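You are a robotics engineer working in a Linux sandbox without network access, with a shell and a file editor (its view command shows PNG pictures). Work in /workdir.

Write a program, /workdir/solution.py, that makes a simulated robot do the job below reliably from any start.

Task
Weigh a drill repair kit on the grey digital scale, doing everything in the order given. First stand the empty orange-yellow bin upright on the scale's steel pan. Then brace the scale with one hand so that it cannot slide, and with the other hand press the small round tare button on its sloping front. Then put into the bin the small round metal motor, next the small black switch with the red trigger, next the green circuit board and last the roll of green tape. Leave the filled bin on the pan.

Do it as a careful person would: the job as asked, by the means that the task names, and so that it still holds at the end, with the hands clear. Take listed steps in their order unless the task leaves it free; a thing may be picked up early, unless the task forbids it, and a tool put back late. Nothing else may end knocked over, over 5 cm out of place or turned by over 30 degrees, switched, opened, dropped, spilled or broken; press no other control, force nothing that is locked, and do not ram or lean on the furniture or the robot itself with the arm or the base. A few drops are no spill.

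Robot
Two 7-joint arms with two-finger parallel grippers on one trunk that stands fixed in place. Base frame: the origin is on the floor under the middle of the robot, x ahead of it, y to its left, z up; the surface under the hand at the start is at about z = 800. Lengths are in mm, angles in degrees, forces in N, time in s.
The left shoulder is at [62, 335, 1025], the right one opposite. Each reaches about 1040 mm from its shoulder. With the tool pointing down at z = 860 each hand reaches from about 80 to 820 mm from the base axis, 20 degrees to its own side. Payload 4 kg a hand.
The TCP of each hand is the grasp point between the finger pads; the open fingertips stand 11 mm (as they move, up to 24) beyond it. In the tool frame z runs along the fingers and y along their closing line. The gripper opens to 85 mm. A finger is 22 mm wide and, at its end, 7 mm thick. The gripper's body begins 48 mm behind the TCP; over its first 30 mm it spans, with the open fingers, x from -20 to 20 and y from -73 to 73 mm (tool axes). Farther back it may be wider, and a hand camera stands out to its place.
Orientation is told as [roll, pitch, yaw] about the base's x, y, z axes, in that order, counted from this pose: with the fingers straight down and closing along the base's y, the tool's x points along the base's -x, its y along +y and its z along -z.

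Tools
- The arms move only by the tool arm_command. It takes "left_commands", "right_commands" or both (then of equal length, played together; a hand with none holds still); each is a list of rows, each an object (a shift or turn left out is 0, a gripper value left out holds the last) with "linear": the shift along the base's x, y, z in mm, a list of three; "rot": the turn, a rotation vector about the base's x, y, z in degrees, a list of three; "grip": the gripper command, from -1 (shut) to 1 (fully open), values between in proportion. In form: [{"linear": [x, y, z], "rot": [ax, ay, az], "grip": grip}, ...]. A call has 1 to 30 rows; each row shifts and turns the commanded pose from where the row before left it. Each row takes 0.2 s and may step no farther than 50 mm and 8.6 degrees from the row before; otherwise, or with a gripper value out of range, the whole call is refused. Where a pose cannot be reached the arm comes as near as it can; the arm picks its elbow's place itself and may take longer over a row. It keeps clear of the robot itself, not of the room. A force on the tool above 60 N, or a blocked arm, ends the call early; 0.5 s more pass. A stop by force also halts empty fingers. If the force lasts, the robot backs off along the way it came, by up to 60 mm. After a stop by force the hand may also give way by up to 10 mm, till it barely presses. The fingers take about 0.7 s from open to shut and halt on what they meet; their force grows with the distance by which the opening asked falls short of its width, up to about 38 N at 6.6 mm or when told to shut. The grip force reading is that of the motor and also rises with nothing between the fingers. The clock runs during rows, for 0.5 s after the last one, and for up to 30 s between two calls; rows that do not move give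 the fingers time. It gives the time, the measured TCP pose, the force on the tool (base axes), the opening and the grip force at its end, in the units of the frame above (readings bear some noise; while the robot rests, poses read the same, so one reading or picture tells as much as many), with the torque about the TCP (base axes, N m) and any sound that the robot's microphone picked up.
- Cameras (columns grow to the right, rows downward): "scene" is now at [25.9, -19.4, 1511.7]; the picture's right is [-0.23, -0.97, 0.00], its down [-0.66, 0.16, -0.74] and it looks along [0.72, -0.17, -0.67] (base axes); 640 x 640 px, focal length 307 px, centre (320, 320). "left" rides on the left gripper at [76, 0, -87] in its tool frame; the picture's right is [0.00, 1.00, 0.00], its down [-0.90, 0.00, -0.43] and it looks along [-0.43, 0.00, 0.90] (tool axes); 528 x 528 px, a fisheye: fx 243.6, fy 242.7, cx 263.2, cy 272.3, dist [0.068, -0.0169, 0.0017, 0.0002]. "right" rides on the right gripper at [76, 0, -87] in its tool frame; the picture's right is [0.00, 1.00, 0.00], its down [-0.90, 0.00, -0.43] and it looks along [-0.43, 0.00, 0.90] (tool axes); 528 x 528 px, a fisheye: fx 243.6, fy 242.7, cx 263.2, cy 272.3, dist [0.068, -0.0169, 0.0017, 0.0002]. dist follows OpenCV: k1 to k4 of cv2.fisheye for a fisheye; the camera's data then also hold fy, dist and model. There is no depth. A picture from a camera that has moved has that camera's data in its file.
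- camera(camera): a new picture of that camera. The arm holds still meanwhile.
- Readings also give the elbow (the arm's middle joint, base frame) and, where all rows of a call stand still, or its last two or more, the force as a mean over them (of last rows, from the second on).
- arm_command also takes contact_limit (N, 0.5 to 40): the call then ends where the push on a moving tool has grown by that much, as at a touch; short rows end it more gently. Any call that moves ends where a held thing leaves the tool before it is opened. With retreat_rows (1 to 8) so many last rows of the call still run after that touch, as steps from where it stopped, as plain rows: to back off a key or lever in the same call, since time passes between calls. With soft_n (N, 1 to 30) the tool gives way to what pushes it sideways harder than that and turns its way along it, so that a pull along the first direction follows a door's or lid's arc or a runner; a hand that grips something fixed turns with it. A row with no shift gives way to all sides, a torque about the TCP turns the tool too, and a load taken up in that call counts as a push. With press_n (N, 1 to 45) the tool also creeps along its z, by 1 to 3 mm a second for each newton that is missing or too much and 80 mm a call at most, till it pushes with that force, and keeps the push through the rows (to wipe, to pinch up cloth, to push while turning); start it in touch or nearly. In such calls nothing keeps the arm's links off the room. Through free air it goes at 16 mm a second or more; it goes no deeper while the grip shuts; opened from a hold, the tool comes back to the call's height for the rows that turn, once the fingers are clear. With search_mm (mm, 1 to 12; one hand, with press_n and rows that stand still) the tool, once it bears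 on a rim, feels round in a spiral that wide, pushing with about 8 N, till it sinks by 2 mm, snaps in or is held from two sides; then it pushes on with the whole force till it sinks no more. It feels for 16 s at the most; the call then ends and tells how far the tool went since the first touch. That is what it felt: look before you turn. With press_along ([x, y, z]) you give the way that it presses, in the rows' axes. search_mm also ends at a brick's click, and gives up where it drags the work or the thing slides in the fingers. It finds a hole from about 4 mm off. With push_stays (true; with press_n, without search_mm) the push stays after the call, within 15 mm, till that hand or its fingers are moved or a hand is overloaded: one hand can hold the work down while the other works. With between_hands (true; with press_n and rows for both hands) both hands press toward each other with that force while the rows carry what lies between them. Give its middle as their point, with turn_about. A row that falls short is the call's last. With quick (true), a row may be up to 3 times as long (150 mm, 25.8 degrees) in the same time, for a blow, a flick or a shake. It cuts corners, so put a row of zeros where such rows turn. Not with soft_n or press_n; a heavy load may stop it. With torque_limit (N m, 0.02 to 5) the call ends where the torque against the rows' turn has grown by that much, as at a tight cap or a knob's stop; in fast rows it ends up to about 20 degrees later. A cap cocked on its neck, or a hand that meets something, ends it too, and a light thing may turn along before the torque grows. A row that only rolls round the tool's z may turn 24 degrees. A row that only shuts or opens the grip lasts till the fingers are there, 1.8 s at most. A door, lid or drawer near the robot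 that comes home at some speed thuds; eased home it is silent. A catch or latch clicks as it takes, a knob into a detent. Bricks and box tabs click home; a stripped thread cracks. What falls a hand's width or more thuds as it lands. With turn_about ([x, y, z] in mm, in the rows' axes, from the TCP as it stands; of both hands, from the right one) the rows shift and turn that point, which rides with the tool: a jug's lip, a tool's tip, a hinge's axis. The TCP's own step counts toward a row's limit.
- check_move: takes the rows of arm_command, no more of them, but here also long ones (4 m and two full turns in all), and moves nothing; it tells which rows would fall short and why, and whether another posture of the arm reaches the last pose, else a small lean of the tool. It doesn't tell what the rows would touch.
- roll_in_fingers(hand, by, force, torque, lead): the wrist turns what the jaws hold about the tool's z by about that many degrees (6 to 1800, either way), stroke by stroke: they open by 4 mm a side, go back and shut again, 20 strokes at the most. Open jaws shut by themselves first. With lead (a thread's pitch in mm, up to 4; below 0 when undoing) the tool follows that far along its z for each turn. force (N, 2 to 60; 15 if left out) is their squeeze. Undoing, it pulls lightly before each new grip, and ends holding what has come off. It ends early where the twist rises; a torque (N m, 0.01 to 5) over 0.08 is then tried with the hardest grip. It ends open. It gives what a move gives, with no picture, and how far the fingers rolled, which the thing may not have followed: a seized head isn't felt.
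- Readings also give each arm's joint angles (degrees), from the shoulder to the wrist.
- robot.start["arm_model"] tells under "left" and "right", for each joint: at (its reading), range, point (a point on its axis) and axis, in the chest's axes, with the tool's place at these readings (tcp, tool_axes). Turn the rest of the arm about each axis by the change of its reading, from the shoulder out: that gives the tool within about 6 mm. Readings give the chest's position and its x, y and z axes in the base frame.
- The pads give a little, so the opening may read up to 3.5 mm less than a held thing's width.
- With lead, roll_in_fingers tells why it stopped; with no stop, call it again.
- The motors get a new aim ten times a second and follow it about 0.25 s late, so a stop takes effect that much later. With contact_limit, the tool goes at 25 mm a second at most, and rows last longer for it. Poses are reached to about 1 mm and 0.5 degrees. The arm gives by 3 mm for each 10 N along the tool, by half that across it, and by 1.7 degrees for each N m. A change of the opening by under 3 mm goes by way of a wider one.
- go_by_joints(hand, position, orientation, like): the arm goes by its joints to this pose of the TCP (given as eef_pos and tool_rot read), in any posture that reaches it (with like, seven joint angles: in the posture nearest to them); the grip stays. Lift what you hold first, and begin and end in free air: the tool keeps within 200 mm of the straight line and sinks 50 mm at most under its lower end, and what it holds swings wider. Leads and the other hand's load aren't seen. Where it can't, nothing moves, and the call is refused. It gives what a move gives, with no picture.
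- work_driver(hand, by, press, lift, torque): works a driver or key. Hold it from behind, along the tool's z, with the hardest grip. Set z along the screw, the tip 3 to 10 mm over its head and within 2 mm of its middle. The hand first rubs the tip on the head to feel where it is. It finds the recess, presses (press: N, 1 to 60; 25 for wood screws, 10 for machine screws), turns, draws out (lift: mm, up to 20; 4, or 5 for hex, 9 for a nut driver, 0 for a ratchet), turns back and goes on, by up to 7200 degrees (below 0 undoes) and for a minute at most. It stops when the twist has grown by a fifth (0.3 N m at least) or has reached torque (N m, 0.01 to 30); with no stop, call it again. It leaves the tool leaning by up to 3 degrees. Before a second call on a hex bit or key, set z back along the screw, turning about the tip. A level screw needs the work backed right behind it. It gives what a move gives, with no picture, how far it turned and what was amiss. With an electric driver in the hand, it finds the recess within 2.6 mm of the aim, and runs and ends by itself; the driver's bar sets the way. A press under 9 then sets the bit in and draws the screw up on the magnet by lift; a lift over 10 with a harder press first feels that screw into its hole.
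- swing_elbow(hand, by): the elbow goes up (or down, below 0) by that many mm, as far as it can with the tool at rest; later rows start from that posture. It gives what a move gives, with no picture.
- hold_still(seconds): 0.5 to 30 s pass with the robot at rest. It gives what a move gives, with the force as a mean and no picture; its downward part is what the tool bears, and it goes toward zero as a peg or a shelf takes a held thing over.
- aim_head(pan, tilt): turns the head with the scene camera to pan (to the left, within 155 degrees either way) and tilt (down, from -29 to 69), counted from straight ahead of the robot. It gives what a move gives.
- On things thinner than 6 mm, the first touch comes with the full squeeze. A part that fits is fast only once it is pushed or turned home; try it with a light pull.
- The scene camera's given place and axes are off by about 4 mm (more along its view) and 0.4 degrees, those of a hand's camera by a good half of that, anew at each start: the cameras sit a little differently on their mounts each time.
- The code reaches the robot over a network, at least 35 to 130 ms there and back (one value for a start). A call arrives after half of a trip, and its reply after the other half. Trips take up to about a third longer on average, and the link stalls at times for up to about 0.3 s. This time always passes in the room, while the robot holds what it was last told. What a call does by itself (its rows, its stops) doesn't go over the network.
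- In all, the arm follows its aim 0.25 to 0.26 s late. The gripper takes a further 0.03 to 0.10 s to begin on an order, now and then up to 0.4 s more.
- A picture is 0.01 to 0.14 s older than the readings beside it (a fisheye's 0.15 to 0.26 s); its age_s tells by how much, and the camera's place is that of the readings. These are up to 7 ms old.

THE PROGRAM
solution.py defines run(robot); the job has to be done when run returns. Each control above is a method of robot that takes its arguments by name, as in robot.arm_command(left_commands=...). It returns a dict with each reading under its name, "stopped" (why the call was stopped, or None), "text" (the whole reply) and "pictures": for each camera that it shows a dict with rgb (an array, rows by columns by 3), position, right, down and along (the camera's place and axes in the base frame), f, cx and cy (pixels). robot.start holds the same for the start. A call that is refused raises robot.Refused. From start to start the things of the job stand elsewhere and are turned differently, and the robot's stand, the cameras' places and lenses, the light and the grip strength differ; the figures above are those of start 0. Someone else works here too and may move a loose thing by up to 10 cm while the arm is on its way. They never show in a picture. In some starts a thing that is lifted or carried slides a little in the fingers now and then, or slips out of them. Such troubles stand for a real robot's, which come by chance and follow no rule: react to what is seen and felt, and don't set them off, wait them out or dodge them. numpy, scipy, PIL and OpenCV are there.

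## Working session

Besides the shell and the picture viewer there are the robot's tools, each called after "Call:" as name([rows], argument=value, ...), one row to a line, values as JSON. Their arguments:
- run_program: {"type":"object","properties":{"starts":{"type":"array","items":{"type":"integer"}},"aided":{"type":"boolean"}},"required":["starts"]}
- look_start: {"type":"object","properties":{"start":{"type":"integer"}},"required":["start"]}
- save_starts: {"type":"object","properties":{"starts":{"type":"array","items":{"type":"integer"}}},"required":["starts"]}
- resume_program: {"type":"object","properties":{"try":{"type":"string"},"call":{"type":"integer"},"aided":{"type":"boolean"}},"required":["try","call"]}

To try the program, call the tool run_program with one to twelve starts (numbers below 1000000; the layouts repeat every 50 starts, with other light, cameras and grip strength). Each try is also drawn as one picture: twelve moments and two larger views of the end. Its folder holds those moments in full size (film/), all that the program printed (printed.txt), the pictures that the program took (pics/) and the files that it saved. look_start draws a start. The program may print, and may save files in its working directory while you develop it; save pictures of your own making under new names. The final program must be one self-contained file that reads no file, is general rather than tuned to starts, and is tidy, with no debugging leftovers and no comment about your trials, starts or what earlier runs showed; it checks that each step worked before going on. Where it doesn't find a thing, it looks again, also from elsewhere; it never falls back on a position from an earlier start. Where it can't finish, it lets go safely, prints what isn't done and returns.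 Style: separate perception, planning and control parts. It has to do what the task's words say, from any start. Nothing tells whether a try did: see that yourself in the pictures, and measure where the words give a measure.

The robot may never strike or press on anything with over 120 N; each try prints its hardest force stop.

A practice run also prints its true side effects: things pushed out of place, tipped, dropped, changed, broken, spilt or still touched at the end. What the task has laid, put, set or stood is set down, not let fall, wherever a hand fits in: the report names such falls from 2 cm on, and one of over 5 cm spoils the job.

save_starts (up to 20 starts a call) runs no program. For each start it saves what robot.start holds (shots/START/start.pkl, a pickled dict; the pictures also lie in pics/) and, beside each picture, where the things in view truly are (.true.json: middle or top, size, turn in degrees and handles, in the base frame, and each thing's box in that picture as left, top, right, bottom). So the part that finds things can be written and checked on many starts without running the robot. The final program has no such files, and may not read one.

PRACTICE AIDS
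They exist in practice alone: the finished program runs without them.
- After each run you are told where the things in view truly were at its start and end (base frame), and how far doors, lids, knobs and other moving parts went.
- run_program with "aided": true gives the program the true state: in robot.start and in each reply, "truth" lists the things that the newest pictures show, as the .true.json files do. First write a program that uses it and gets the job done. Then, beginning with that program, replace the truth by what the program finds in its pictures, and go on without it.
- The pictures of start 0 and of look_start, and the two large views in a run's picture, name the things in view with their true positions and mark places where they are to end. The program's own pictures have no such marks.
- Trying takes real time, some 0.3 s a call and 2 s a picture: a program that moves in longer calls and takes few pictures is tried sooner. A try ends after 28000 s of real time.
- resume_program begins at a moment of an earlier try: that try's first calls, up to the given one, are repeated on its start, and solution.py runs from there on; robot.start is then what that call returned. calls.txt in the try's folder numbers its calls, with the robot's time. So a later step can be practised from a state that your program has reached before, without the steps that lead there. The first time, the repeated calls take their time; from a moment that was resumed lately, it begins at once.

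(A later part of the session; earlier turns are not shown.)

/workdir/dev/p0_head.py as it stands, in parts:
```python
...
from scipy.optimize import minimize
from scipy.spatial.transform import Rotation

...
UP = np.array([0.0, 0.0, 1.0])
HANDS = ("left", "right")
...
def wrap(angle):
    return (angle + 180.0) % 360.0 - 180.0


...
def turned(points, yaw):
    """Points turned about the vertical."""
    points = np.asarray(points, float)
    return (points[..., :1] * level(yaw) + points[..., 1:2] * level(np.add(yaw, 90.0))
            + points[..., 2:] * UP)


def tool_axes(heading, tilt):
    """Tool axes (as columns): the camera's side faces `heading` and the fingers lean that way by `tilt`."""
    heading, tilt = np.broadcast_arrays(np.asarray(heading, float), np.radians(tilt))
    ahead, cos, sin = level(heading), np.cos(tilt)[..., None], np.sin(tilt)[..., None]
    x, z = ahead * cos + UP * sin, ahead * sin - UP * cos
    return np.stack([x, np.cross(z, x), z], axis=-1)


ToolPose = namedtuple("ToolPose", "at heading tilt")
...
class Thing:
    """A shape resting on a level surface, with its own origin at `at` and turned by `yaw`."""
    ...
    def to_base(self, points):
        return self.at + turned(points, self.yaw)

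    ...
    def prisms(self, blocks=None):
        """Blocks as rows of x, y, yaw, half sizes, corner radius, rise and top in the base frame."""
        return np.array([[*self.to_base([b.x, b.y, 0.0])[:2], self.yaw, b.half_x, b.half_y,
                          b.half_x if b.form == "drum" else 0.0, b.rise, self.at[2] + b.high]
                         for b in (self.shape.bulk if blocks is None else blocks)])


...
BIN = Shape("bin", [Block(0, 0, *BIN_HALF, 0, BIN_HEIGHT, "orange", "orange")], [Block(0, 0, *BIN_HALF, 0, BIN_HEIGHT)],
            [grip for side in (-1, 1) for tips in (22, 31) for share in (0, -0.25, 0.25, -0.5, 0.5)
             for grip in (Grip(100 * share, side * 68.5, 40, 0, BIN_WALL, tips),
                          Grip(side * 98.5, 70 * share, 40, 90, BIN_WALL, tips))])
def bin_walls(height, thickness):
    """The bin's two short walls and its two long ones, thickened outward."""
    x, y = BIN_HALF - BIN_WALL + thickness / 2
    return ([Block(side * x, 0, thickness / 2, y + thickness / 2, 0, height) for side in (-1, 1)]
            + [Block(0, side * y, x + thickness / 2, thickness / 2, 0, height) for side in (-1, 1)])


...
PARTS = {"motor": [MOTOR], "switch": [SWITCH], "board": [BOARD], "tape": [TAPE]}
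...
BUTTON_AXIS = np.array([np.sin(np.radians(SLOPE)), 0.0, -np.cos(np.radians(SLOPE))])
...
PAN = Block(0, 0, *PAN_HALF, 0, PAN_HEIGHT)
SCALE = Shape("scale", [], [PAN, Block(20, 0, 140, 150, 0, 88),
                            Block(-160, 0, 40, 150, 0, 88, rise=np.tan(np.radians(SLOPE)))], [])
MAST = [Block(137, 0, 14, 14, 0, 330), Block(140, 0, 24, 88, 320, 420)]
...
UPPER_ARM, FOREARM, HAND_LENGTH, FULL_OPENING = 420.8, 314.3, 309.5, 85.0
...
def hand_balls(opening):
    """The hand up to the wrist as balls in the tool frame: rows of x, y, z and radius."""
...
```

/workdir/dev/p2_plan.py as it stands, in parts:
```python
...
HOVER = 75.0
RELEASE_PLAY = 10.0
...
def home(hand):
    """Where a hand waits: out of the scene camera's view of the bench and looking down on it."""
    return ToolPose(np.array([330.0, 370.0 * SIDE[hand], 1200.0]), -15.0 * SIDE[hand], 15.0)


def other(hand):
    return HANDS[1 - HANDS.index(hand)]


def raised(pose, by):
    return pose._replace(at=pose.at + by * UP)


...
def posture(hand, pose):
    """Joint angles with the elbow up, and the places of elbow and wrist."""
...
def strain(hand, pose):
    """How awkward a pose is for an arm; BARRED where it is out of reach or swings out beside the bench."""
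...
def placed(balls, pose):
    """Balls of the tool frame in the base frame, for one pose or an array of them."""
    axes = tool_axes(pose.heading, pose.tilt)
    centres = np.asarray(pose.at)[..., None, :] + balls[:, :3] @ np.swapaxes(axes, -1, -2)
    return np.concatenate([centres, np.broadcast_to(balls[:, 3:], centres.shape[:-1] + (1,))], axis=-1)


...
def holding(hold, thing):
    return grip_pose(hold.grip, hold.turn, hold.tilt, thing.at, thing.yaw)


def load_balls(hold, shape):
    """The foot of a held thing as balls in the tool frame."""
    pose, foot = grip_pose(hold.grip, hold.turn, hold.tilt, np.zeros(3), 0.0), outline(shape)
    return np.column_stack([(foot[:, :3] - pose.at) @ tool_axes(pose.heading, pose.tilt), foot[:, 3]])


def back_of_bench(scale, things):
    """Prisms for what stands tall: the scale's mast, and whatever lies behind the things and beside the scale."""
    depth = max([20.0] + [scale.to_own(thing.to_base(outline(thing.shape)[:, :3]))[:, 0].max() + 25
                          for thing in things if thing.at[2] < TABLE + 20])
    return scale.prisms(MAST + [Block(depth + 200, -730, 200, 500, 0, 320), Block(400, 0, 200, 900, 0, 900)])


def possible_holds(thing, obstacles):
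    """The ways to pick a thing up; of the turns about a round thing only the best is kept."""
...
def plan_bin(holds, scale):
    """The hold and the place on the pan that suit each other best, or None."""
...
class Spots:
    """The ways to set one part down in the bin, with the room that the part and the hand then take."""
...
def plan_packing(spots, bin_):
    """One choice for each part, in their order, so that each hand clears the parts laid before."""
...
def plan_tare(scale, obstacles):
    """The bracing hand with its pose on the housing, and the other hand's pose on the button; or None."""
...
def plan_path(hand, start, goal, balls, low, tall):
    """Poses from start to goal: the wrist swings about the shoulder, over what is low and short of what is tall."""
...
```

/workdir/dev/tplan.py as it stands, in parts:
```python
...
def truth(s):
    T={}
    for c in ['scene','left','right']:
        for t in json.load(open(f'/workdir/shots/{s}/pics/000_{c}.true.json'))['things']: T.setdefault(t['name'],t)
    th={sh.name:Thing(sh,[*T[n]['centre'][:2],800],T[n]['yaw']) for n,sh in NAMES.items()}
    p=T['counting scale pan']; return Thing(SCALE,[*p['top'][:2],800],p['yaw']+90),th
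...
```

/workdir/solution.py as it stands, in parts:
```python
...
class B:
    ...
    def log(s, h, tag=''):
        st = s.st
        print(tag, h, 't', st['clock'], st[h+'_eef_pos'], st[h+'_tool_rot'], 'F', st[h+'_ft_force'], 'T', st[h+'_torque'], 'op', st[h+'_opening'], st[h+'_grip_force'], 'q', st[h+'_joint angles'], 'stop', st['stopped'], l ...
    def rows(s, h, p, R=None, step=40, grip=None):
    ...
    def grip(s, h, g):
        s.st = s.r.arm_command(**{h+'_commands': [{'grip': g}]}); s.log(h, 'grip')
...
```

```bash
cd /workdir/dev && cat > p3_control.py <<'EOF'
# =====================================================================================
# Control: moves, guarded moves, grips and pushes
# =====================================================================================

FINGERS_DOWN = np.diag([-1.0, 1.0, -1.0])
ROWS_PER_CALL = 30


class Stuck(Exception):
    """The job cannot go on."""


class Arms:
    """Both arms, with their newest readings."""

    def __init__(self, robot):
        self.robot, self.reading = robot, robot.start

    def read(self, hand, name):
        return np.array(self.reading[f"{hand}_{name}"], float)

    def axes(self, hand):
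        return Rotation.from_euler("xyz", self.read(hand, "tool_rot"), degrees=True).as_matrix() @ FINGERS_DOWN

    def pose(self, hand):
        x, y, z = self.axes(hand).T
        return ToolPose(self.read(hand, "eef_pos"), np.degrees(np.arctan2(y[0], -y[1])), np.degrees(np.arctan2(x[2], -z[2])))

    def opening(self, hand):
        return float(self.read(hand, "opening"))

    def is_at(self, hand, pose, within=6.0):
        askew = Rotation.from_matrix(tool_axes(pose.heading, pose.tilt) @ self.axes(hand).T).magnitude()
        return np.linalg.norm(self.read(hand, "eef_pos") - pose.at) < within and np.degrees(askew) < within / 2

    def command(self, hand, rows, **options):
        """Plays the rows; tells whether they ran to their end."""
        for first in range(0, len(rows), ROWS_PER_CALL):
            self.reading = self.robot.arm_command(**{f"{hand}_commands": rows[first:first + ROWS_PER_CALL]}, **options)
            if self.reading["stopped"]:
                return False
        return True

    def rows(self, hand, poses, step):
        """Rows through the poses, of `step` mm at most, that ease in and out."""
        places = np.array([self.read(hand, "eef_pos")] + [pose.at for pose in poses])
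        turns = Rotation.from_matrix([self.axes(hand)] + [tool_axes(pose.heading, pose.tilt) for pose in poses])
        effort = np.maximum(np.linalg.norm(np.diff(places, axis=0), axis=1) / step,
                            np.degrees((turns[1:] * turns[:-1].inv()).magnitude()) / min(8.0, step / 4.5))
        effort = np.concatenate([[0.0], np.cumsum(effort + 1e-6)])
        full = int(np.ceil(effort[-1]))
        shares = np.cumsum([0.0, 0.5] + [1.0] * (full - 1) + [0.5]) / full
        marks = np.minimum(shares * effort[-1], effort[-1])
        shifts = np.diff(np.column_stack([np.interp(marks, effort, places[:, i]) for i in range(3)]), axis=0)
        turns = Slerp(effort, turns)(marks)
        return [{"linear": shift.tolist(), "rot": turn.tolist()}
                for shift, turn in zip(shifts, (turns[1:] * turns[:-1].inv()).as_rotvec(degrees=True))]

    def follow(self, hand, poses, step=40.0):
        """Goes through the poses in free air; tells whether the hand got there."""
        return self.command(hand, self.rows(hand, poses, step)) and self.is_at(hand, poses[-1])

    def feel_toward(self, hand, place, force):
        """Goes straight toward a place, slowly; tells whether it met something on the way."""
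        way = place - self.read(hand, "eef_pos")
        count = int(np.ceil(np.linalg.norm(way) / 3.5))
        return not self.command(hand, [{"linear": (way / count).tolist()}] * count, contact_limit=force)

    def shift(self, hand, way, step=20.0):
        count = int(np.ceil(np.linalg.norm(way) / step))
        return self.command(hand, [{"linear": (way / count).tolist()}] * count)

    def push(self, hand, direction, force, seconds, keep=False):
        """Pushes along a direction, from a touch, and gives the force felt; with `keep` the push stays on."""
        self.command(hand, [{}] * int(seconds / 0.2), press_n=force, press_along=direction.tolist(), push_stays=keep)
        return self.force_along(hand, direction)

    def force_along(self, hand, direction):
        return -float(self.read(hand, "ft_force") @ direction)

    def set_opening(self, hand, opening):
        self.command(hand, [{"grip": float(np.clip(2 * opening / FULL_OPENING - 1, -1, 1))}])

    def wait(self, seconds):
        self.reading = self.robot.hold_still(seconds=seconds)

    def aim_head(self, pan, tilt):
        self.reading = self.robot.aim_head(pan=float(pan), tilt=float(tilt))

    def go_by_joints(self, hand, pose):
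        """Goes to a pose in free air and ends with the elbow up; tells whether the arm could."""
        turn = Rotation.from_matrix(tool_axes(pose.heading, pose.tilt) @ FINGERS_DOWN).as_euler("xyz", degrees=True)
        try:
            self.reading = self.robot.go_by_joints(hand=hand, position=pose.at.tolist(), orientation=turn.tolist(),
                                                   like=posture(hand, pose)[0].tolist())
        except self.robot.Refused:
            return False
        return self.is_at(hand, pose)

    def elbow_sag(self, hand):
        return posture(hand, self.pose(hand))[1][2] - self.read(hand, "elbow")[2]

    def raise_elbow(self, hand):
        """Brings back an elbow that has drifted sideways."""
        if self.elbow_sag(hand) > 45:
            self.reading = self.robot.swing_elbow(hand=hand, by=float(self.elbow_sag(hand)))


EOF
cat > p4_job.py <<'EOF'
# =====================================================================================
# The job
# =====================================================================================

ATTEMPTS = 7
HEAD_VIEWS = ((3.0, 45.0), (25.0, 45.0), (-25.0, 45.0))
LOOKOUTS = (("left", (480.0, 300.0)), ("right", (480.0, -280.0)), ("left", (480.0, 20.0)))


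class Job:
    def __init__(self, robot):
        self.robot, self.arms = robot, Arms(robot)
        self.scale, self.things = None, {}
        self.packed = []
        self.carried = None

    # ---- looking

    def picture(self, camera):
        hands = np.vstack([placed(hand_balls(self.arms.opening(hand)), self.arms.pose(hand)) for hand in HANDS])
        return Picture(self.robot.camera(camera=camera), camera, hands)

    def update(self, picture, name, radius):
        """Looks for a thing near its last place; gives how far it is from there, or None if it is not seen."""
        before = self.things[name]
        seen = find_thing(picture, name, self.scale, self.things, before, radius)
        if seen is None:
            return None
        self.things[name] = seen
        return distance_between(before, seen)

    def views(self):
        """Pictures of the bench from one place after another."""
        self.park()
        for pan, tilt in HEAD_VIEWS:
            self.arms.aim_head(pan, tilt)
            yield self.picture("scene")
        for hand, place in LOOKOUTS:
            self.travel(hand, ToolPose(np.array([*place, 1060.0]), 0.0, 20.0), FULL_OPENING)
            yield self.picture(hand)

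    def search(self, names):
        """Finds the things anew, wherever they are."""
        missing = list(names)
        for name in missing:
            self.things.pop(name, None)
        for picture in self.views():
            self.scale = self.scale or find_scale(picture, None)
            for name in list(missing) if self.scale else []:
                seen = find_thing(picture, name, self.scale, self.things, None, None)
                if seen:
                    self.things[name] = seen
                    missing.remove(name)
            if not missing:
                return
        raise Stuck(f"cannot find the {' and the '.join(missing) if self.scale else 'scale'}")

    def check_scale(self, camera):
        """Looks at the scale again; gives how far it is from where it was thought to be."""
        seen = find_scale(self.picture(camera), self.scale)
        if seen is None:
            return None
        moved, self.scale = distance_between(self.scale, seen), seen
        return moved

    # ---- moving

    def low_obstacles(self, but=()):
        return np.vstack([self.scale.prisms()] + [thing.prisms() for name, thing in self.things.items() if name not in but])

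    def obstacles(self, but=()):
        return np.vstack([self.low_obstacles(but), back_of_bench(self.scale, self.things.values())])

    def go(self, hand, goal, load=None):
        """Takes a hand, and what it holds, to a pose by a path that is clear."""
        balls = hand_balls(self.arms.opening(hand))
        balls = balls if load is None else np.vstack([balls, load])
        path = plan_path(hand, self.arms.pose(hand), goal, balls, self.low_obstacles([self.carried]),
                         back_of_bench(self.scale, self.things.values()))
        step = 40.0 if load is None else 28.0
        if not self.arms.follow(hand, path, step):
            if self.arms.reading["stopped"]:
                raise Stuck(f"the {hand} arm has met something on its way")
            self.arms.raise_elbow(hand)
            return self.arms.follow(hand, [goal], step)
        self.arms.raise_elbow(hand)
        return True

    def travel(self, hand, goal, opening):
        """Takes an empty hand to a pose, with the other one out of its way."""
        self.park([other(hand)])
        if abs(self.arms.opening(hand) - opening) > 1.5:
            self.arms.set_opening(hand, opening)
        return self.go(hand, goal)

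    def park(self, hands=HANDS):
        for hand in hands:
            if not self.arms.is_at(hand, home(hand), within=15.0):
                self.go(hand, home(hand))
                if np.abs(self.arms.read(hand, "joint angles") - posture(hand, home(hand))[0]).max() > 35:
                    self.arms.go_by_joints(hand, home(hand))

    def rise(self, hand, height):
        """Lifts a hand straight up to a height."""
        climb = height - self.arms.pose(hand).at[2]
        if climb > 1:
            self.arms.shift(hand, climb * UP)

    # ---- picking up and setting down

    def still_holds(self, hold):
        return abs(self.arms.opening(hold.hand) - hold.grip.width) < min(6.0, 0.6 * hold.grip.width)

    def pick(self, name, hold):
        """Takes a thing in the planned hold; tells whether the hand has it. If not, its place is known anew."""
        hand = hold.hand
        self.travel(hand, raised(holding(hold, self.things[name]), HOVER), hold.opening)
        for height, allowed in ((HOVER, 20.0), (30.0, 8.0), (0.0, 4.0)):
            moved = self.update(self.picture(hand), name, 130.0)
            pose = holding(hold, self.things[name]) if moved is not None and moved < allowed else None
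            if pose is None or (height == 30.0 and self.reach_down(hand, pose)):
                self.rise(hand, self.arms.pose(hand).at[2] + HOVER - height)
                if moved is None:
                    self.search([name])
                return False
            if height == HOVER:
                self.arms.follow(hand, [raised(pose, 50.0), raised(pose, 30.0)] if name != "motor" else [raised(pose, 60.0)])
        self.arms.set_opening(hand, 0.0)
        if not self.still_holds(hold):
            self.let_go(hand, hold.opening)
            return False
        self.carried = name
        return True

    def reach_down(self, hand, pose):
        self.arms.follow(hand, [raised(pose, self.arms.pose(hand).at[2] - pose.at[2])])
        return self.arms.feel_toward(hand, pose.at, 5.0) and self.arms.pose(hand).at[2] - pose.at[2] > 3

    def let_go(self, hand, opening):
        self.arms.set_opening(hand, opening)
        self.carried = None
        self.rise(hand, self.arms.pose(hand).at[2] + HOVER)

    def carry_and_set(self, name, hold, goal):
        """Takes the held thing to its goal and sets it down there; tells whether it did."""
        hand, load = hold.hand, load_balls(hold, goal.shape)
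        self.arms.shift(hand, 25.0 * UP, 10.0)
        self.picture(hand)
        if self.still_holds(hold):
            self.go(hand, raised(holding(hold, goal), HOVER), load)
            self.picture(hand)
            self.picture("scene")
        if self.still_holds(hold):
            pose = holding(hold, goal)
            self.arms.feel_toward(hand, pose.at - 10 * UP, 3.0)
            print("set down", name, "off by", self.arms.pose(hand).at - pose.at)
        held = self.still_holds(hold)
        self.let_go(hand, hold.grip.width + (RELEASE_PLAY if name != "bin" else 24.0))
        if not held:
            self.picture(hand)
            self.search([name])
            return False
        self.things[name] = goal
        return self.update(self.picture(hand), name, 60.0) is not None

    # ---- the steps

    def survey(self):
        waiting = [hand for hand in HANDS if not self.arms.go_by_joints(hand, home(hand))]
        if not all(self.arms.go_by_joints(hand, home(hand)) for hand in waiting):
            raise Stuck("the arms cannot get out of the head camera's view")
        self.search(["bin", *PARTS])
        for hand in HANDS:
            self.picture(hand)

    def stand_bin_on_pan(self):
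        hand, pose = plan_scale_view(self.scale)
        self.travel(hand, pose, FULL_OPENING)
        self.check_scale(hand)
        for _ in range(ATTEMPTS):
            plan = plan_bin(possible_holds(self.things["bin"], self.obstacles(["bin"])), self.scale)
            if plan is None:
                raise Stuck("the bin is out of reach")
            if self.pick("bin", plan[0]) and self.carry_and_set("bin", *plan):
                return
        raise Stuck("the bin could not be stood on the pan")

    def tare(self):
        self.park()
        self.check_scale("scene")
        plan = plan_tare(self.scale, np.vstack([self.scale.prisms([PAN]), self.things["bin"].prisms()]))
        if plan is None:
            raise Stuck("the tare button is out of reach")
        bracer, brace, press = plan
        presser, axis = other(bracer), turned(BUTTON_AXIS, self.scale.yaw)
        self.arms.set_opening(bracer, 0.0)
        self.arms.set_opening(presser, 0.0)
        self.go(presser, press._replace(at=press.at - 60 * axis))
        self.picture(presser)
        self.go(bracer, raised(brace, 40.0))
        self.picture(bracer)
        self.arms.feel_toward(bracer, brace.at - 15 * UP, 4.0)
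        print("brace", self.arms.pose(bracer).at - brace.at, self.arms.push(bracer, -UP, 15.0, 2.0, keep=True))
        self.arms.follow(presser, [press._replace(at=press.at - 25 * axis)], 20.0)
        self.picture(presser)
        self.picture("scene")
        self.arms.feel_toward(presser, press.at + 10 * axis, 3.0)
        print("press", self.arms.pose(presser).at - press.at, self.arms.push(presser, axis, 8.0, 1.4))
        self.picture("scene")
        self.arms.shift(presser, -50 * axis)
        self.picture("scene")
        self.arms.wait(1.5)
        self.picture("scene")
        self.rise(bracer, self.arms.pose(bracer).at[2] + 50)
        self.park()
        self.picture("scene")

    def plan_parts(self):
        """The hold and the place in the bin for the next part, chosen so that the later ones fit in too."""
        bin_, waiting = self.things["bin"], [name for name in PARTS if name not in self.packed]
        fixed = np.vstack([bin_.prisms(bin_walls(42, 60)), self.scale.prisms(MAST)]
                          + [self.things[name].prisms() for name in self.packed])
        spots = [Spots(self.things[name].shape, possible_holds(self.things[name], self.obstacles(waiting[:i + 1])), bin_, fixed)
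                 for i, name in enumerate(waiting)]
        if not len(spots[0].cost):
            raise Stuck(f"no way to put in the {waiting[0]}")
        return plan_packing([s for s in spots if len(s.cost)], bin_)[0][0]

    def put_into_bin(self, name):
        for _ in range(ATTEMPTS):
            hold, goal = self.plan_parts()
            if self.pick(name, hold) and self.carry_and_set(name, hold, goal):
                self.packed.append(name)
                return
        raise Stuck(f"the {name} could not be put into the bin")


def run(robot):
    job = Job(robot)
    try:
        job.survey()
        job.stand_bin_on_pan()
        job.tare()
        for name in PARTS:
            job.put_into_bin(name)
        job.park()
        job.picture("scene")
    except Stuck as reason:
        print(f"Not done: {reason}")
EOF
cat > p1_truth.py <<'EOF'
NAMES={'motor':'drill motor','switch':'trigger switch','board':'controller board','tape':'insulating tape','bin':'parts bin'}
class Picture:
    def __init__(self, reply, camera, hands):
        self.truth={t['name']:t for t in reply['truth']}
def find_scale(picture, guess):
    p=picture.truth.get('counting scale pan')
    return p and Thing(SCALE,[*p['top'][:2],800],p['yaw']+90)
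def find_thing(picture,name,scale,things,near,radius):
    t=picture.truth.get(NAMES[name])
    if t is None: return None
    if t['tilt']>10: print('TILTED',t)
    return Thing(BIN if name=='bin' else PARTS[name][0],[*t['centre'][:2],t['foot_top_z'][0]],t['yaw'])
def distance_between(a,b):
    turn=0.0 if a.shape.bulk[0].form=='drum' else abs(wrap(a.yaw-b.yaw))
    return np.linalg.norm(a.at-b.at)+np.radians(turn)*a.shape.bulk[0].half_x
def plan_scale_view(scale):
    options=[(hand,ToolPose(scale.to_base([-back,y,260.0]),scale.yaw+turn,35.0)) for hand in HANDS for back in (200.0,260.0,320.0) for y in (0.0,) for turn in (-30,0,30)]
    return min(options,key=lambda o:strain(*o)+abs(o[1].heading-scale.yaw)/30+np.linalg.norm(o[1].at-scale.at)/200)
EOF
cat > spy.py <<'EOF'

import pickle as _pickle, sys as _sys, time as _time, traceback as _tb
class _Spy:
    SHORT={'drill motor':'motor','trigger switch':'switch','controller board':'board','insulating tape':'tape','parts bin':'bin','counting scale pan':'pan','counting scale tare button':'button'}
    def __init__(s, r):
        s.r=r; s.start=r.start; s.Refused=r.Refused; s.n=0; s.meta=[]; s.last=r.start; s.seen={}
    def __getattr__(s, name):
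        def call(**kw):
            s.n+=1
            f=_sys._getframe(1); tag=[]
            while f and f.f_code.co_name!='run':
                if f.f_code.co_name not in ('command','call','<listcomp>','<genexpr>','picture'): tag.append(f.f_code.co_name)
                f=f.f_back
            tag='/'.join(tag[::-1])
            try: out=getattr(s.r,name)(**kw)
            except s.r.Refused as e: print(s.n,tag,'REFUSED',e); raise
            if name=='camera':
                ch=''
                for t in out.get('truth') or []:
                    k=s.SHORT.get(t['name'])
                    if k:
                        v=(tuple(t.get('centre') or t.get('top')),t.get('yaw'),t.get('tilt'),t.get('now') if k=='button' else None)
                        if s.seen.get(k)!=v: ch+=f' {k}:{[int(x) for x in v[0]]} y{v[1]} t{v[2]}'+(f' now{v[3]}' if k=='button' else '')
                        s.seen[k]=v
                print(s.n,tag,'PIC',kw['camera'],ch)
                s.meta.append(dict(n=s.n,tag=tag,camera=kw['camera'],truth=out.get('truth'),reading={k:v for k,v in s.last.items() if k not in('pictures','text','truth','arm_model')}))
            else:
                s.last=out
                h=kw.get('hand') or ('left' if 'left_commands' in kw else 'right')
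                q=[int(round(x)) for x in out[h+'_joint angles']]
                st=(out['stopped'] or '').split('\n')[0][:90]
                extra=[l for l in out['text'].split('\n') if 'sound' in l or 'heard' in l or 'short' in l]
                print(s.n,tag,h[0].upper(),'t',out['clock'],out[h+'_eef_pos'],[int(round(x)) for x in out[h+'_tool_rot']],'F',out[h+'_ft_force'],'op',out[h+'_opening'],'q',q,st,*[e[:160] for e in extra])
            return out
        return call
_run=run
def run(robot):
    spy=_Spy(robot); t0=_time.process_time()
    try: _run(spy)
    except Exception: print(_tb.format_exc())
    print('CPU',_time.process_time()-t0)
    _pickle.dump(spy.meta,open('meta.pkl','wb'))
EOF
sed -i 's/from scipy.spatial.transform import Rotation/from scipy.spatial.transform import Rotation, Slerp/' p0_head.py
cat > mk_aided.sh <<'EOF'
cd /workdir/dev; (cat p0_head.py; echo; echo; cat p1_truth.py; echo; echo; cat p2_plan.py; echo; echo; cat p3_control.py p4_job.py spy.py) > ../solution.py
EOF
sh mk_aided.sh; cd ..; python3 -c "
exec(open('solution.py').read())
print(posture('left',ToolPose(np.array([400,330,1100.]),0,20)))
print(posture('right',ToolPose(np.array([400,-350,1100.]),0,20)))
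print(posture('left',ToolPose(np.array([550,96,895.]),-32,20)))
print(posture('left',home('left')),posture('right',home('right')))
"
```

```text
(array([  0.49360891, -10.75499109,   0.        , 109.46091955,
         0.19247723,  61.29489106,  -0.5562894 ]), array([ -16.52241295,  332.67649523, 1438.40828852]), array([ 294.14476564,  330.        , 1390.83486613]))
(array([ -4.43371893, -10.65678197,   0.        , 109.387422  ,
        -1.72676458,  61.33544071,   4.99579402]), array([ -15.58372862, -325.9843265 , 1438.54227925]), array([ 294.14476564, -350.        , 1390.83486613]))
(array([ 24.311673  ,  28.64903686,   0.        , 102.89633818,
        -5.46232267,  28.73011949,  12.02295162]), array([ 245.8583829 ,  248.93965847, 1394.28270296]), array([ 460.22967003,  152.09472791, 1185.83486613]))
(array([-17.12434156, -14.81215122,   0.        ,  92.47816981,
        -7.91092417,  89.55295004,  31.29876878]), array([ -40.80871398,  300.32409252, 1431.81647608]), array([ 252.625     ,  390.73256876, 1498.95404324])) (array([-17.12434156, -14.81215122,   0.        ,  92.47816981,
        -7.91092417,  89.55295004,  31.29876878]), array([ -40.80871398, -300.32409252, 1431.81647608]), array([ 252.625     , -390.73256876, 1498.95404324]))
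```

Call:
run_program(starts=[0,1,2,3], aided=true)

```text
start 0: the program ran to its end; ended at 205 s after 127 calls; force stops 0; side effects: none; picture: runs/007_start0/film.png
truly, at the start (base frame, mm): parts bin middle [396.0, -364.0, 825.0], turned -12.0 degrees; counting scale pan top [712.0, -36.0, 905.0], turned -97.0 degrees; counting scale middle [692.0, -33.0, 1010.0], turned -97.0 degrees; counting scale tare button middle [542.0, -74.0, 864.0], slid to -0.0 (shut 0.0, open 2.0); drill motor middle [336.0, -3.0, 828.0], turned 72.0 degrees; trigger switch middle [459.0, 219.0, 809.0], turned 153.0 degrees; controller board middle [311.0, -214.0, 809.0], turned 5.0 degrees; insulating tape middle [415.0, -97.0, 809.0], turned 81.0 degrees; motor pinion middle [336.0, -3.0, 872.0], slid to 0.0 (shut 0.0, open 6.0); switch trigger middle [428.0, 231.0, 809.0], slid to -0.0 (shut 0.0, open 7.0)
truly, at the end (base frame, mm): parts bin middle [701.0, -34.0, 930.0], turned -92.0 degrees; counting scale pan top [712.0, -36.0, 905.0], turned -97.0 degrees; counting scale middle [692.0, -33.0, 1010.0], turned -97.0 degrees; counting scale tare button middle [542.0, -74.0, 864.0], slid to -0.0 (shut 0.0, open 2.0); drill motor middle [728.0, -73.0, 936.0], turned -32.0 degrees; trigger switch middle [659.0, -28.0, 917.0], turned -2.0 degrees; controller board middle [717.0, 19.0, 917.0], turned 156.0 degrees; insulating tape middle [723.0, -77.0, 974.0], turned 155.0 degrees
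truly, parts that move: counting scale tare button slides from 0 (shut) to 2 (open) mm: -0 at the start, -0 to 2 on the way, -0 at the end; motor pinion slides from 0 (shut) to 6 (open) mm: 0 at the start, 0 to 0 on the way, 0 at the end; switch trigger slides from 0 (shut) to 7 (open) mm: -0 at the start, -0 to -0 on the way, -0 at the end; crib counter first drawer slides from 0 (shut) to 320 (open) mm: 0 at the start, 0 to 0 on the way, 0 at the end; third left small parts cabinet drawer slides from 0 (shut) to 125 (open) mm: 0 at the start, 0 to 0 on the way, 0 at the end; second left small parts cabinet drawer slides from 0 (shut) to 125 (open) mm: 0 at the start, 0 to 0 on the way, 0 at the end; bottom left small parts cabinet drawer slides from 0 (shut) to 125 (open) mm: 0 at the start, 0 to 0 on the way, 0 at the end; top left small parts cabinet drawer slides from 0 (shut) to 125 (open) mm: 0 at the start, 0 to 0 on the way, 0 at the end
 4, 51, -4, 58, 1] 
106 put_into_bin/carry_and_set/let_go/rise/shift L t 179.8 [728.1, 14.1, 1013.7] [0, 20, 156] F [0.6, -0.3, 0.1] op 49.8 q [27, 49, 5, 40, -4, 71, 1] 
107 put_into_bin/carry_and_set PIC left  board:[717, 19, 917] y156.0 t0
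108 put_into_bin/pick/travel/set_opening L t 181.6 [728.1, 13.8, 1013.9] [0, 20, 156] F [-0.6, 0.1, 0.3] op 85.0 q [27, 49, 5, 40, -4, 71, 1] 
109 put_into_bin/pick/travel/go/follow L t 184.5 [415.5, -91.3, 900.3] [0, 27, 81] F [0.1, 0.1, 0.1] op 85.0 q [16, 37, -32, 96, -7, 36, 64] 
110 put_into_bin/pick PIC left 
111 put_into_bin/pick/follow L t 185.8 [417.4, -89.6, 855.9] [0, 27, 81] F [-0.7, -0.6, -1.6] op 85.0 q [16, 42, -32, 98, -6, 31, 65] 
112 put_into_bin/pick PIC left 
113 put_into_bin/pick/reach_down/follow L t 186.8 [414.9, -90.7, 855.5] [0, 27, 81] F [0.8, 0.6, -0.6] op 85.0 q [17, 42, -31, 98, -6, 30, 65] 
114 put_into_bin/pick/reach_down/feel_toward L t 189.2 [416.5, -90.2, 825.1] [0, 27, 81] F [-0.7, 0.6, -0.1] op 85.0 q [17, 45, -31, 100, -5, 26, 66] 
115 put_into_bin/pick PIC left 
116 put_into_bin/pick/set_opening L t 191.0 [416.6, -90.3, 825.6] [0, 27, 81] F [-0.2, 0.1, -0.9] op 62.2 q [17, 45, -31, 100, -5, 26, 66] 
117 put_into_bin/carry_and_set/shift L t 192.1 [416.1, -90.5, 850.5] [0, 27, 81] F [-0.8, 0.2, -0.7] op 62.2 q [17, 42, -31, 99, -5, 30, 65] 
118 put_into_bin/carry_and_set PIC left  tape:[415, -98, 834] y81.0 t0
119 put_into_bin/carry_and_set/go/follow L t 196.0 [717.1, -73.6, 1007.4] [0, 27, 156] F [-0.3, 0.0, 0.4] op 62.2 q [36, 49, 8, 44, -3, 61, -7] 
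120 put_into_bin/carry_and_set PIC left  tape:[723, -76, 992] y155.0 t0
121 put_into_bin/carry_and_set PIC scene 
122 put_into_bin/carry_and_set/feel_toward L t 198.3 [716.7, -73.6, 990.6] [0, 27, 156] F [-0.4, 0.8, -0.1] op 62.2 q [36, 49, 8, 47, -3, 58, -7] stopped in row 8 (left hand): the force on the tool changed by as much as was asked; the c
set down tape off by [ 0.65207413  0.07550212 57.26323185]
123 put_into_bin/carry_and_set/let_go/set_opening L t 199.3 [716.7, -73.6, 990.5] [0, 27, 156] F [-0.6, 0.1, -0.5] op 72.3 q [36, 49, 8, 47, -3, 57, -7] 
124 put_into_bin/carry_and_set/let_go/rise/shift L t 200.8 [716.1, -72.6, 1066.4] [0, 27, 156] F [-0.2, -0.6, 0.4] op 72.3 q [35, 49, 8, 33, -3, 71, -7] 
125 put_into_bin/carry_and_set PIC left  tape:[723, -77, 974] y155.0 t0
126 park/go/follow L t 205.1 [330.1, 369.8, 1199.8] [0, 15, 165] F [0.4, -0.3, -0.3] op 72.3 q [4, -16, 14, 93, -3, 89, 25] 
127  PIC scene 
CPU 11.623181428

start 1: the program ran to its end; ended at 221 s after 128 calls; force stops 0; side effects: none; picture: runs/007_start1/film.png
truly, at the start (base frame, mm): parts bin middle [528.0, -331.0, 825.0], turned -63.0 degrees; counting scale pan top [911.0, 117.0, 905.0], turned -84.0 degrees; counting scale middle [891.0, 115.0, 1010.0], turned -84.0 degrees; counting scale tare button middle [755.0, 40.0, 864.0], slid to -0.0 (shut 0.0, open 2.0); drill motor middle [607.0, 451.0, 828.0], turned 116.0 degrees; trigger switch middle [456.0, 332.0, 809.0], turned -45.0 degrees; controller board middle [488.0, -104.0, 809.0], turned -66.0 degrees; insulating tape middle [592.0, 43.0, 809.0], turned 142.0 degrees; switch trigger middle [482.0, 311.0, 809.0], slid to -0.0 (shut 0.0, open 7.0); motor pinion middle [607.0, 451.0, 872.0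], slid to 0.0 (shut 0.0, open 6.0)
truly, at the end (base frame, mm): parts bin middle [885.0, 126.0, 930.0], turned -83.0 degrees; counting scale pan top [911.0, 117.0, 905.0], turned -84.0 degrees; counting scale middle [891.0, 115.0, 1010.0], turned -84.0 degrees; counting scale tare button middle [755.0, 40.0, 864.0], slid to -0.0 (shut 0.0, open 2.0); drill motor middle [919.0, 70.0, 936.0], turned -24.0 degrees; trigger switch middle [866.0, 113.0, 917.0], turned -174.0 degrees; controller board middle [872.0, 168.0, 917.0], turned -16.0 degrees; insulating tape middle [918.0, 71.0, 974.0], turned -126.0 degrees
truly, parts that move: counting scale tare button slides from 0 (shut) to 2 (open) mm: -0 at the start, -0 to 2 on the way, -0 at the end; switch trigger slides from 0 (shut) to 7 (open) mm: -0 at the start, -0 to -0 on the way, -0 at the end; motor pinion slides from 0 (shut) to 6 (open) mm: 0 at the start, 0 to 0 on the way, 0 at the end; crib counter first drawer slides from 0 (shut) to 320 (open) mm: 0 at the start, 0 to 0 on the way, 0 at the end; top left small parts cabinet drawer slides from 0 (shut) to 125 (open) mm: 0 at the start, 0 to 0 on the way, 0 at the end; second left small parts cabinet drawer slides from 0 (shut) to 125 (open) mm: 0 at the start, 0 to 0 on the way, 0 at the end; third left small parts cabinet drawer slides from 0 (shut) to 125 (open) mm: 0 at the start, 0 to 0 on the way, 0 at the end; bottom left small parts cabinet drawer slides from 0 (shut) to 125 (open) mm: 0 at the start, 0 to 0 on the way, 0 at the end
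ch:[866, 113, 917] y-174.0 t0 board:[872, 168, 917] y-16.0 t0
108 put_into_bin/pick/travel/set_opening L t 192.2 [844.3, 176.3, 1017.4] [0, 27, 164] F [-0.3, -0.3, -0.3] op 85.0 q [7, 56, -14, 29, 11, 69, 3] 
109 put_into_bin/pick/travel/go/follow L t 196.1 [600.0, 54.6, 899.5] [0, 48, 52] F [0.6, 0.4, 1.1] op 85.0 q [-5, 73, -50, 39, 2, 93, 106] 
110 put_into_bin/pick/travel/go/raise_elbow L t 198.2 [599.8, 54.2, 899.5] [0, 48, 52] F [-0.2, -0.3, -0.2] op 85.0 q [3, 68, -16, 39, -28, 97, 118] 
111 put_into_bin/pick PIC left 
112 put_into_bin/pick/follow L t 199.5 [600.0, 53.8, 853.2] [0, 48, 52] F [-0.5, -0.2, -0.6] op 85.0 q [4, 71, -15, 40, -28, 94, 121] 
113 put_into_bin/pick PIC left 
114 put_into_bin/pick/reach_down/follow L t 200.7 [600.9, 53.7, 854.2] [-1, 48, 52] F [0.3, 0.2, 0.7] op 85.0 q [3, 70, -15, 42, -28, 93, 121] 
115 put_into_bin/pick/reach_down/feel_toward L t 203.1 [599.9, 53.3, 824.3] [-1, 48, 52] F [-0.7, -0.1, 0.7] op 85.0 q [3, 72, -15, 42, -28, 90, 123] 
116 put_into_bin/pick PIC left 
117 put_into_bin/pick/set_opening L t 205.0 [600.4, 53.6, 824.2] [-1, 48, 52] F [0.3, -0.2, 0.4] op 62.0 q [3, 72, -15, 42, -28, 90, 123] 
118 put_into_bin/carry_and_set/shift L t 206.2 [601.0, 53.6, 849.2] [-1, 48, 52] F [-0.1, 0.1, -0.7] op 62.0 q [3, 70, -15, 42, -28, 92, 121] 
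119 put_into_bin/carry_and_set PIC left  tape:[593, 43, 835] y142.0 t0
120 put_into_bin/carry_and_set/go/follow L t 210.4 [909.0, 79.1, 1008.5] [0, 48, 141] F [-0.1, 0.7, 0.1] op 61.7 q [10, 60, 5, 33, -36, 48, 45] 
121 put_into_bin/carry_and_set PIC left  tape:[918, 71, 994] y-126.0 t1
122 put_into_bin/carry_and_set PIC scene  tape:[918, 72, 993] y-126.0 t1
123 put_into_bin/carry_and_set/feel_toward L t 213.0 [908.8, 79.1, 989.5] [0, 48, 141] F [0.4, 0.0, 0.7] op 61.7 q [10, 61, 4, 36, -37, 46, 47] stopped in row 8 (left hand): the force on the tool changed by as much as was asked; the c
set down tape off by [-0.86666439 -0.57668068 57.05219007]
124 put_into_bin/carry_and_set/let_go/set_opening L t 214.0 [908.8, 79.1, 989.3] [0, 48, 141] F [-0.4, 1.1, -0.3] op 73.0 q [10, 61, 4, 36, -37, 46, 47] 
125 put_into_bin/carry_and_set/let_go/rise/shift L t 215.6 [908.4, 80.4, 1063.0] [0, 48, 141] F [0.5, -0.3, -0.7] op 73.0 q [10, 60, 7, 22, -34, 57, 38] 
126 put_into_bin/carry_and_set PIC left  tape:[918, 71, 974] y-126.0 t0
127 park/go/follow L t 220.3 [329.9, 368.9, 1202.0] [0, 15, 165] F [0.1, -0.2, 0.1] op 73.0 q [2, -15, 12, 92, -3, 89, 25] 
128  PIC scene 
CPU 12.700539222

start 2: the program ran to its end; ended at 207 s after 128 calls; force stops 0; side effects: none; picture: runs/007_start2/film.png
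truly, at the start (base frame, mm): parts bin middle [565.0, -196.0, 825.0], turned -173.0 degrees; counting scale pan top [750.0, 268.0, 905.0], turned -90.0 degrees; counting scale middle [730.0, 268.0, 1010.0], turned -90.0 degrees; counting scale tare button middle [586.0, 208.0, 864.0], slid to -0.0 (shut 0.0, open 2.0); drill motor middle [454.0, 330.0, 828.0], turned -58.0 degrees; trigger switch middle [464.0, 394.0, 809.0], turned -115.0 degrees; controller board middle [408.0, -30.0, 809.0], turned 93.0 degrees; insulating tape middle [521.0, 30.0, 809.0], turned -28.0 degrees; motor pinion middle [454.0, 330.0, 872.0], slid to 0.0 (shut 0.0, open 6.0); switch trigger middle [453.0, 363.0, 809.0], slid to -0.0 (shut 0.0, open 7.0)
truly, at the end (base frame, mm): parts bin middle [751.0, 268.0, 930.0], turned -95.0 degrees; counting scale pan top [750.0, 268.0, 905.0], turned -90.0 degrees; counting scale middle [730.0, 268.0, 1010.0], turned -90.0 degrees; counting scale tare button middle [587.0, 208.0, 864.0], slid to -0.0 (shut 0.0, open 2.0); drill motor middle [721.0, 317.0, 936.0], turned -125.0 degrees; trigger switch middle [777.0, 258.0, 917.0], turned 130.0 degrees; controller board middle [723.0, 221.0, 917.0], turned 107.0 degrees; insulating tape middle [727.0, 310.0, 974.0], turned -27.0 degrees; motor pinion middle [721.0, 317.0, 980.0], slid to 0.0 (shut 0.0, open 6.0)
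truly, parts that move: counting scale tare button slides from 0 (shut) to 2 (open) mm: -0 at the start, -0 to 2 on the way, -0 at the end; motor pinion slides from 0 (shut) to 6 (open) mm: 0 at the start, 0 to 0 on the way, 0 at the end; switch trigger slides from 0 (shut) to 7 (open) mm: -0 at the start, -0 to -0 on the way, -0 at the end; crib counter first drawer slides from 0 (shut) to 320 (open) mm: 0 at the start, 0 to 0 on the way, 0 at the end; third left small parts cabinet drawer slides from 0 (shut) to 125 (open) mm: 0 at the start, 0 to 0 on the way, 0 at the end; second left small parts cabinet drawer slides from 0 (shut) to 125 (open) mm: 0 at the start, 0 to 0 on the way, 0 at the end; bottom left small parts cabinet drawer slides from 0 (shut) to 125 (open) mm: 0 at the start, 0 to 0 on the way, 0 at the end; top left small parts cabinet drawer slides from 0 (shut) to 125 (open) mm: 0 at the start, 0 to 0 on the way, 0 at the end
] 
108 put_into_bin/carry_and_set PIC left  board:[723, 221, 917] y107.0 t0
109 put_into_bin/pick/travel/set_opening L t 184.2 [725.7, 209.6, 1014.4] [0, 20, 108] F [-0.6, -0.4, -0.9] op 85.4 q [-8, 53, -34, 38, 10, 84, 60] 
110 put_into_bin/pick/travel/go/follow L t 186.7 [518.2, 30.1, 901.3] [0, 10, 152] F [-0.6, 0.3, -0.7] op 85.4 q [25, 34, -14, 90, 13, 47, -16] 
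111 put_into_bin/pick PIC left 
112 put_into_bin/pick/follow L t 188.1 [518.0, 31.0, 858.5] [0, 10, 152] F [0.5, 0.4, -0.2] op 85.4 q [26, 38, -13, 92, 14, 42, -17] 
113 put_into_bin/pick PIC left 
114 put_into_bin/pick/reach_down/follow L t 189.3 [519.3, 32.0, 859.3] [0, 10, 152] F [-0.4, 0.1, -0.7] op 85.4 q [25, 38, -13, 92, 13, 42, -16] 
115 put_into_bin/pick/reach_down/feel_toward L t 191.8 [519.3, 31.6, 828.1] [0, 10, 152] F [0.5, 0.6, -0.6] op 85.4 q [26, 40, -12, 94, 14, 37, -17] 
116 put_into_bin/pick PIC left 
117 put_into_bin/pick/set_opening L t 193.7 [519.2, 31.6, 828.3] [0, 10, 152] F [0.0, 0.6, -0.4] op 62.2 q [26, 40, -12, 94, 14, 37, -17] 
118 put_into_bin/carry_and_set/shift L t 194.9 [519.2, 32.1, 853.0] [0, 10, 152] F [-0.2, -0.9, 0.6] op 62.2 q [25, 38, -13, 93, 13, 41, -16] 
119 put_into_bin/carry_and_set PIC left  tape:[521, 31, 834] y-28.0 t0
120 put_into_bin/carry_and_set/go/follow L t 199.2 [724.3, 311.5, 1009.8] [0, 10, 152] F [-0.9, 0.0, -0.8] op 62.2 q [-6, 47, -17, 44, 8, 81, 23] 
121 put_into_bin/carry_and_set PIC left  tape:[726, 310, 991] y-28.0 t1
122 put_into_bin/carry_and_set PIC scene 
123 put_into_bin/carry_and_set/feel_toward L t 201.5 [724.1, 312.2, 993.3] [0, 10, 152] F [0.4, 0.2, 0.8] op 62.2 q [-7, 47, -17, 47, 8, 78, 23] stopped in row 7 (left hand): the force on the tool changed by as much as was asked; the c
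set down tape off by [ 0.27422036 -0.14224875 57.32649199]
124 put_into_bin/carry_and_set/let_go/set_opening L t 202.6 [724.1, 312.2, 993.2] [0, 10, 152] F [-0.1, -0.4, 0.8] op 72.0 q [-7, 47, -17, 47, 8, 78, 23] 
125 put_into_bin/carry_and_set/let_go/rise/shift L t 204.0 [724.0, 312.7, 1067.8] [0, 10, 152] F [0.6, 0.8, -0.7] op 71.6 q [-5, 48, -16, 31, 8, 92, 24] 
126 put_into_bin/carry_and_set PIC left  tape:[727, 310, 974] y-27.0 t11
TILTED {'name': 'insulating tape', 'centre': [727.0, 310.0, 974.0], 'size': [62.0, 62.0, 19.0], 'yaw': -27.0, 'tilt': 11, 'foot_top_z': [957.0, 991.0]}
127 park/go/follow L t 207.3 [330.8, 369.2, 1199.7] [0, 15, 165] F [-0.3, 0.2, 0.3] op 72.2 q [-34, -15, -10, 92, -12, 90, 37] 
128  PIC scene 
CPU 18.991329132

start 3: the program ran to its end; ended at 204 s after 125 calls; force stops 0; side effects: none; picture: runs/007_start3/film.png
truly, at the start (base frame, mm): parts bin middle [368.0, -318.0, 825.0], turned 51.0 degrees; counting scale pan top [616.0, 262.0, 905.0], turned -86.0 degrees; counting scale middle [596.0, 261.0, 1010.0], turned -86.0 degrees; counting scale tare button middle [457.0, 191.0, 864.0], slid to -0.0 (shut 0.0, open 2.0); drill motor middle [310.0, 302.0, 828.0], turned 45.0 degrees; trigger switch middle [308.0, 235.0, 809.0], turned -35.0 degrees; controller board middle [342.0, 33.0, 809.0], turned -158.0 degrees; insulating tape middle [298.0, 143.0, 809.0], turned -163.0 degrees; motor pinion middle [310.0, 302.0, 872.0], slid to 0.0 (shut 0.0, open 6.0); switch trigger middle [337.0, 218.0, 809.0], slid to -0.0 (shut 0.0, open 7.0); crib counter first drawer middle [388.0, -100.0, 696.0], slid to 0.0 (shut 0.0, open 320.0)
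truly, at the end (base frame, mm): parts bin middle [615.0, 262.0, 930.0], turned 100.0 degrees; counting scale pan top [616.0, 262.0, 905.0], turned -86.0 degrees; counting scale middle [596.0, 261.0, 1010.0], turned -86.0 degrees; counting scale tare button middle [457.0, 191.0, 864.0], slid to -0.0 (shut 0.0, open 2.0); drill motor middle [648.0, 198.0, 936.0], turned -77.0 degrees; trigger switch middle [637.0, 266.0, 917.0], turned 77.0 degrees; controller board middle [581.0, 308.0, 917.0], turned -81.0 degrees; insulating tape middle [594.0, 217.0, 917.0], turned -36.0 degrees; motor pinion middle [648.0, 198.0, 980.0], slid to 0.0 (shut 0.0, open 6.0); switch trigger middle [642.0, 299.0, 917.0], slid to -0.0 (shut 0.0, open 7.0)
truly, parts that move: counting scale tare button slides from 0 (shut) to 2 (open) mm: -0 at the start, -0 to 2 on the way, -0 at the end; motor pinion slides from 0 (shut) to 6 (open) mm: 0 at the start, 0 to 0 on the way, 0 at the end; switch trigger slides from 0 (shut) to 7 (open) mm: -0 at the start, -0 to -0 on the way, -0 at the end; crib counter first drawer slides from 0 (shut) to 320 (open) mm: 0 at the start, 0 to 0 on the way, 0 at the end
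F [-0.1, 0.5, -0.2] op 49.6 q [-3, 30, -4, 72, 2, 78, -100] 
105 put_into_bin/carry_and_set PIC left  bin:[615, 262, 930] y100.0 t0 motor:[648, 198, 936] y-77.0 t0 switch:[637, 266, 917] y77.0 t0 board:[581, 308, 917] y-81.0 t0
106 put_into_bin/pick/travel/set_opening L t 174.1 [579.0, 330.7, 1012.2] [0, 0, -81] F [-0.2, 0.8, 0.6] op 85.4 q [-3, 30, -4, 72, 2, 78, -100] 
107 put_into_bin/pick/travel/go/follow L t 180.5 [298.0, 142.7, 896.8] [0, 0, 62] F [-0.6, -0.4, -0.4] op 85.4 q [-11, 25, -64, 123, 30, 49, 47] 
108 put_into_bin/pick PIC left 
109 put_into_bin/pick/follow L t 181.8 [297.3, 144.0, 852.2] [0, 0, 62] F [0.1, -0.4, 0.2] op 85.4 q [-4, 29, -56, 128, 38, 42, 40] 
110 put_into_bin/pick PIC left 
111 put_into_bin/pick/reach_down/follow L t 182.9 [298.7, 142.6, 852.6] [0, 0, 62] F [0.0, 0.0, 0.0] op 85.4 q [-4, 29, -56, 127, 38, 42, 40] 
112 put_into_bin/pick/reach_down/feel_toward L t 185.2 [296.9, 143.3, 821.7] [0, 0, 62] F [0.3, 0.3, 0.5] op 85.4 q [1, 33, -50, 130, 44, 36, 34] 
113 put_into_bin/pick PIC left 
114 put_into_bin/pick/set_opening L t 187.0 [297.1, 143.4, 821.9] [0, 0, 62] F [0.7, -0.1, -0.6] op 60.1 q [1, 32, -50, 130, 44, 36, 34] 
115 put_into_bin/carry_and_set/shift L t 188.2 [297.6, 142.1, 847.1] [0, 0, 62] F [0.4, 0.4, -0.2] op 60.1 q [-3, 30, -55, 128, 38, 41, 39] 
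116 put_into_bin/carry_and_set PIC left  tape:[298, 142, 835] y-163.0 t0
117 put_into_bin/carry_and_set/go/follow L t 193.3 [594.2, 217.3, 1004.5] [0, 0, -171] F [0.9, -0.3, -0.5] op 60.1 q [1, 36, -22, 66, 13, 80, -30] 
118 put_into_bin/carry_and_set PIC left  tape:[594, 217, 992] y-36.0 t0
119 put_into_bin/carry_and_set PIC scene 
120 put_into_bin/carry_and_set/feel_toward L t 198.9 [594.3, 217.3, 930.0] [0, 0, -171] F [0.6, -0.2, 1.2] op 60.1 q [0, 39, -22, 74, 15, 69, -32] stopped in row 24 (left hand): the force on the tool changed by as much as was asked; the 
set down tape off by [-0.08664614 -0.04183774 -0.34203477]
121 put_into_bin/carry_and_set/let_go/set_opening L t 199.9 [594.2, 218.1, 930.0] [0, 0, -171] F [0.5, -0.1, 0.5] op 72.0 q [0, 39, -22, 75, 15, 69, -32] 
122 put_into_bin/carry_and_set/let_go/rise/shift L t 201.3 [592.7, 217.4, 1005.4] [0, 0, -171] F [-0.3, -0.5, 0.9] op 72.0 q [0, 36, -22, 66, 13, 80, -30] 
123 put_into_bin/carry_and_set PIC left  tape:[594, 217, 917] y-36.0 t0
124 park/go/follow L t 204.2 [330.7, 370.7, 1200.1] [0, 15, 165] F [0.9, 0.9, -0.2] op 72.0 q [-36, -14, -12, 92, -12, 91, 38] 
125  PIC scene 
CPU 12.256241038999999
```

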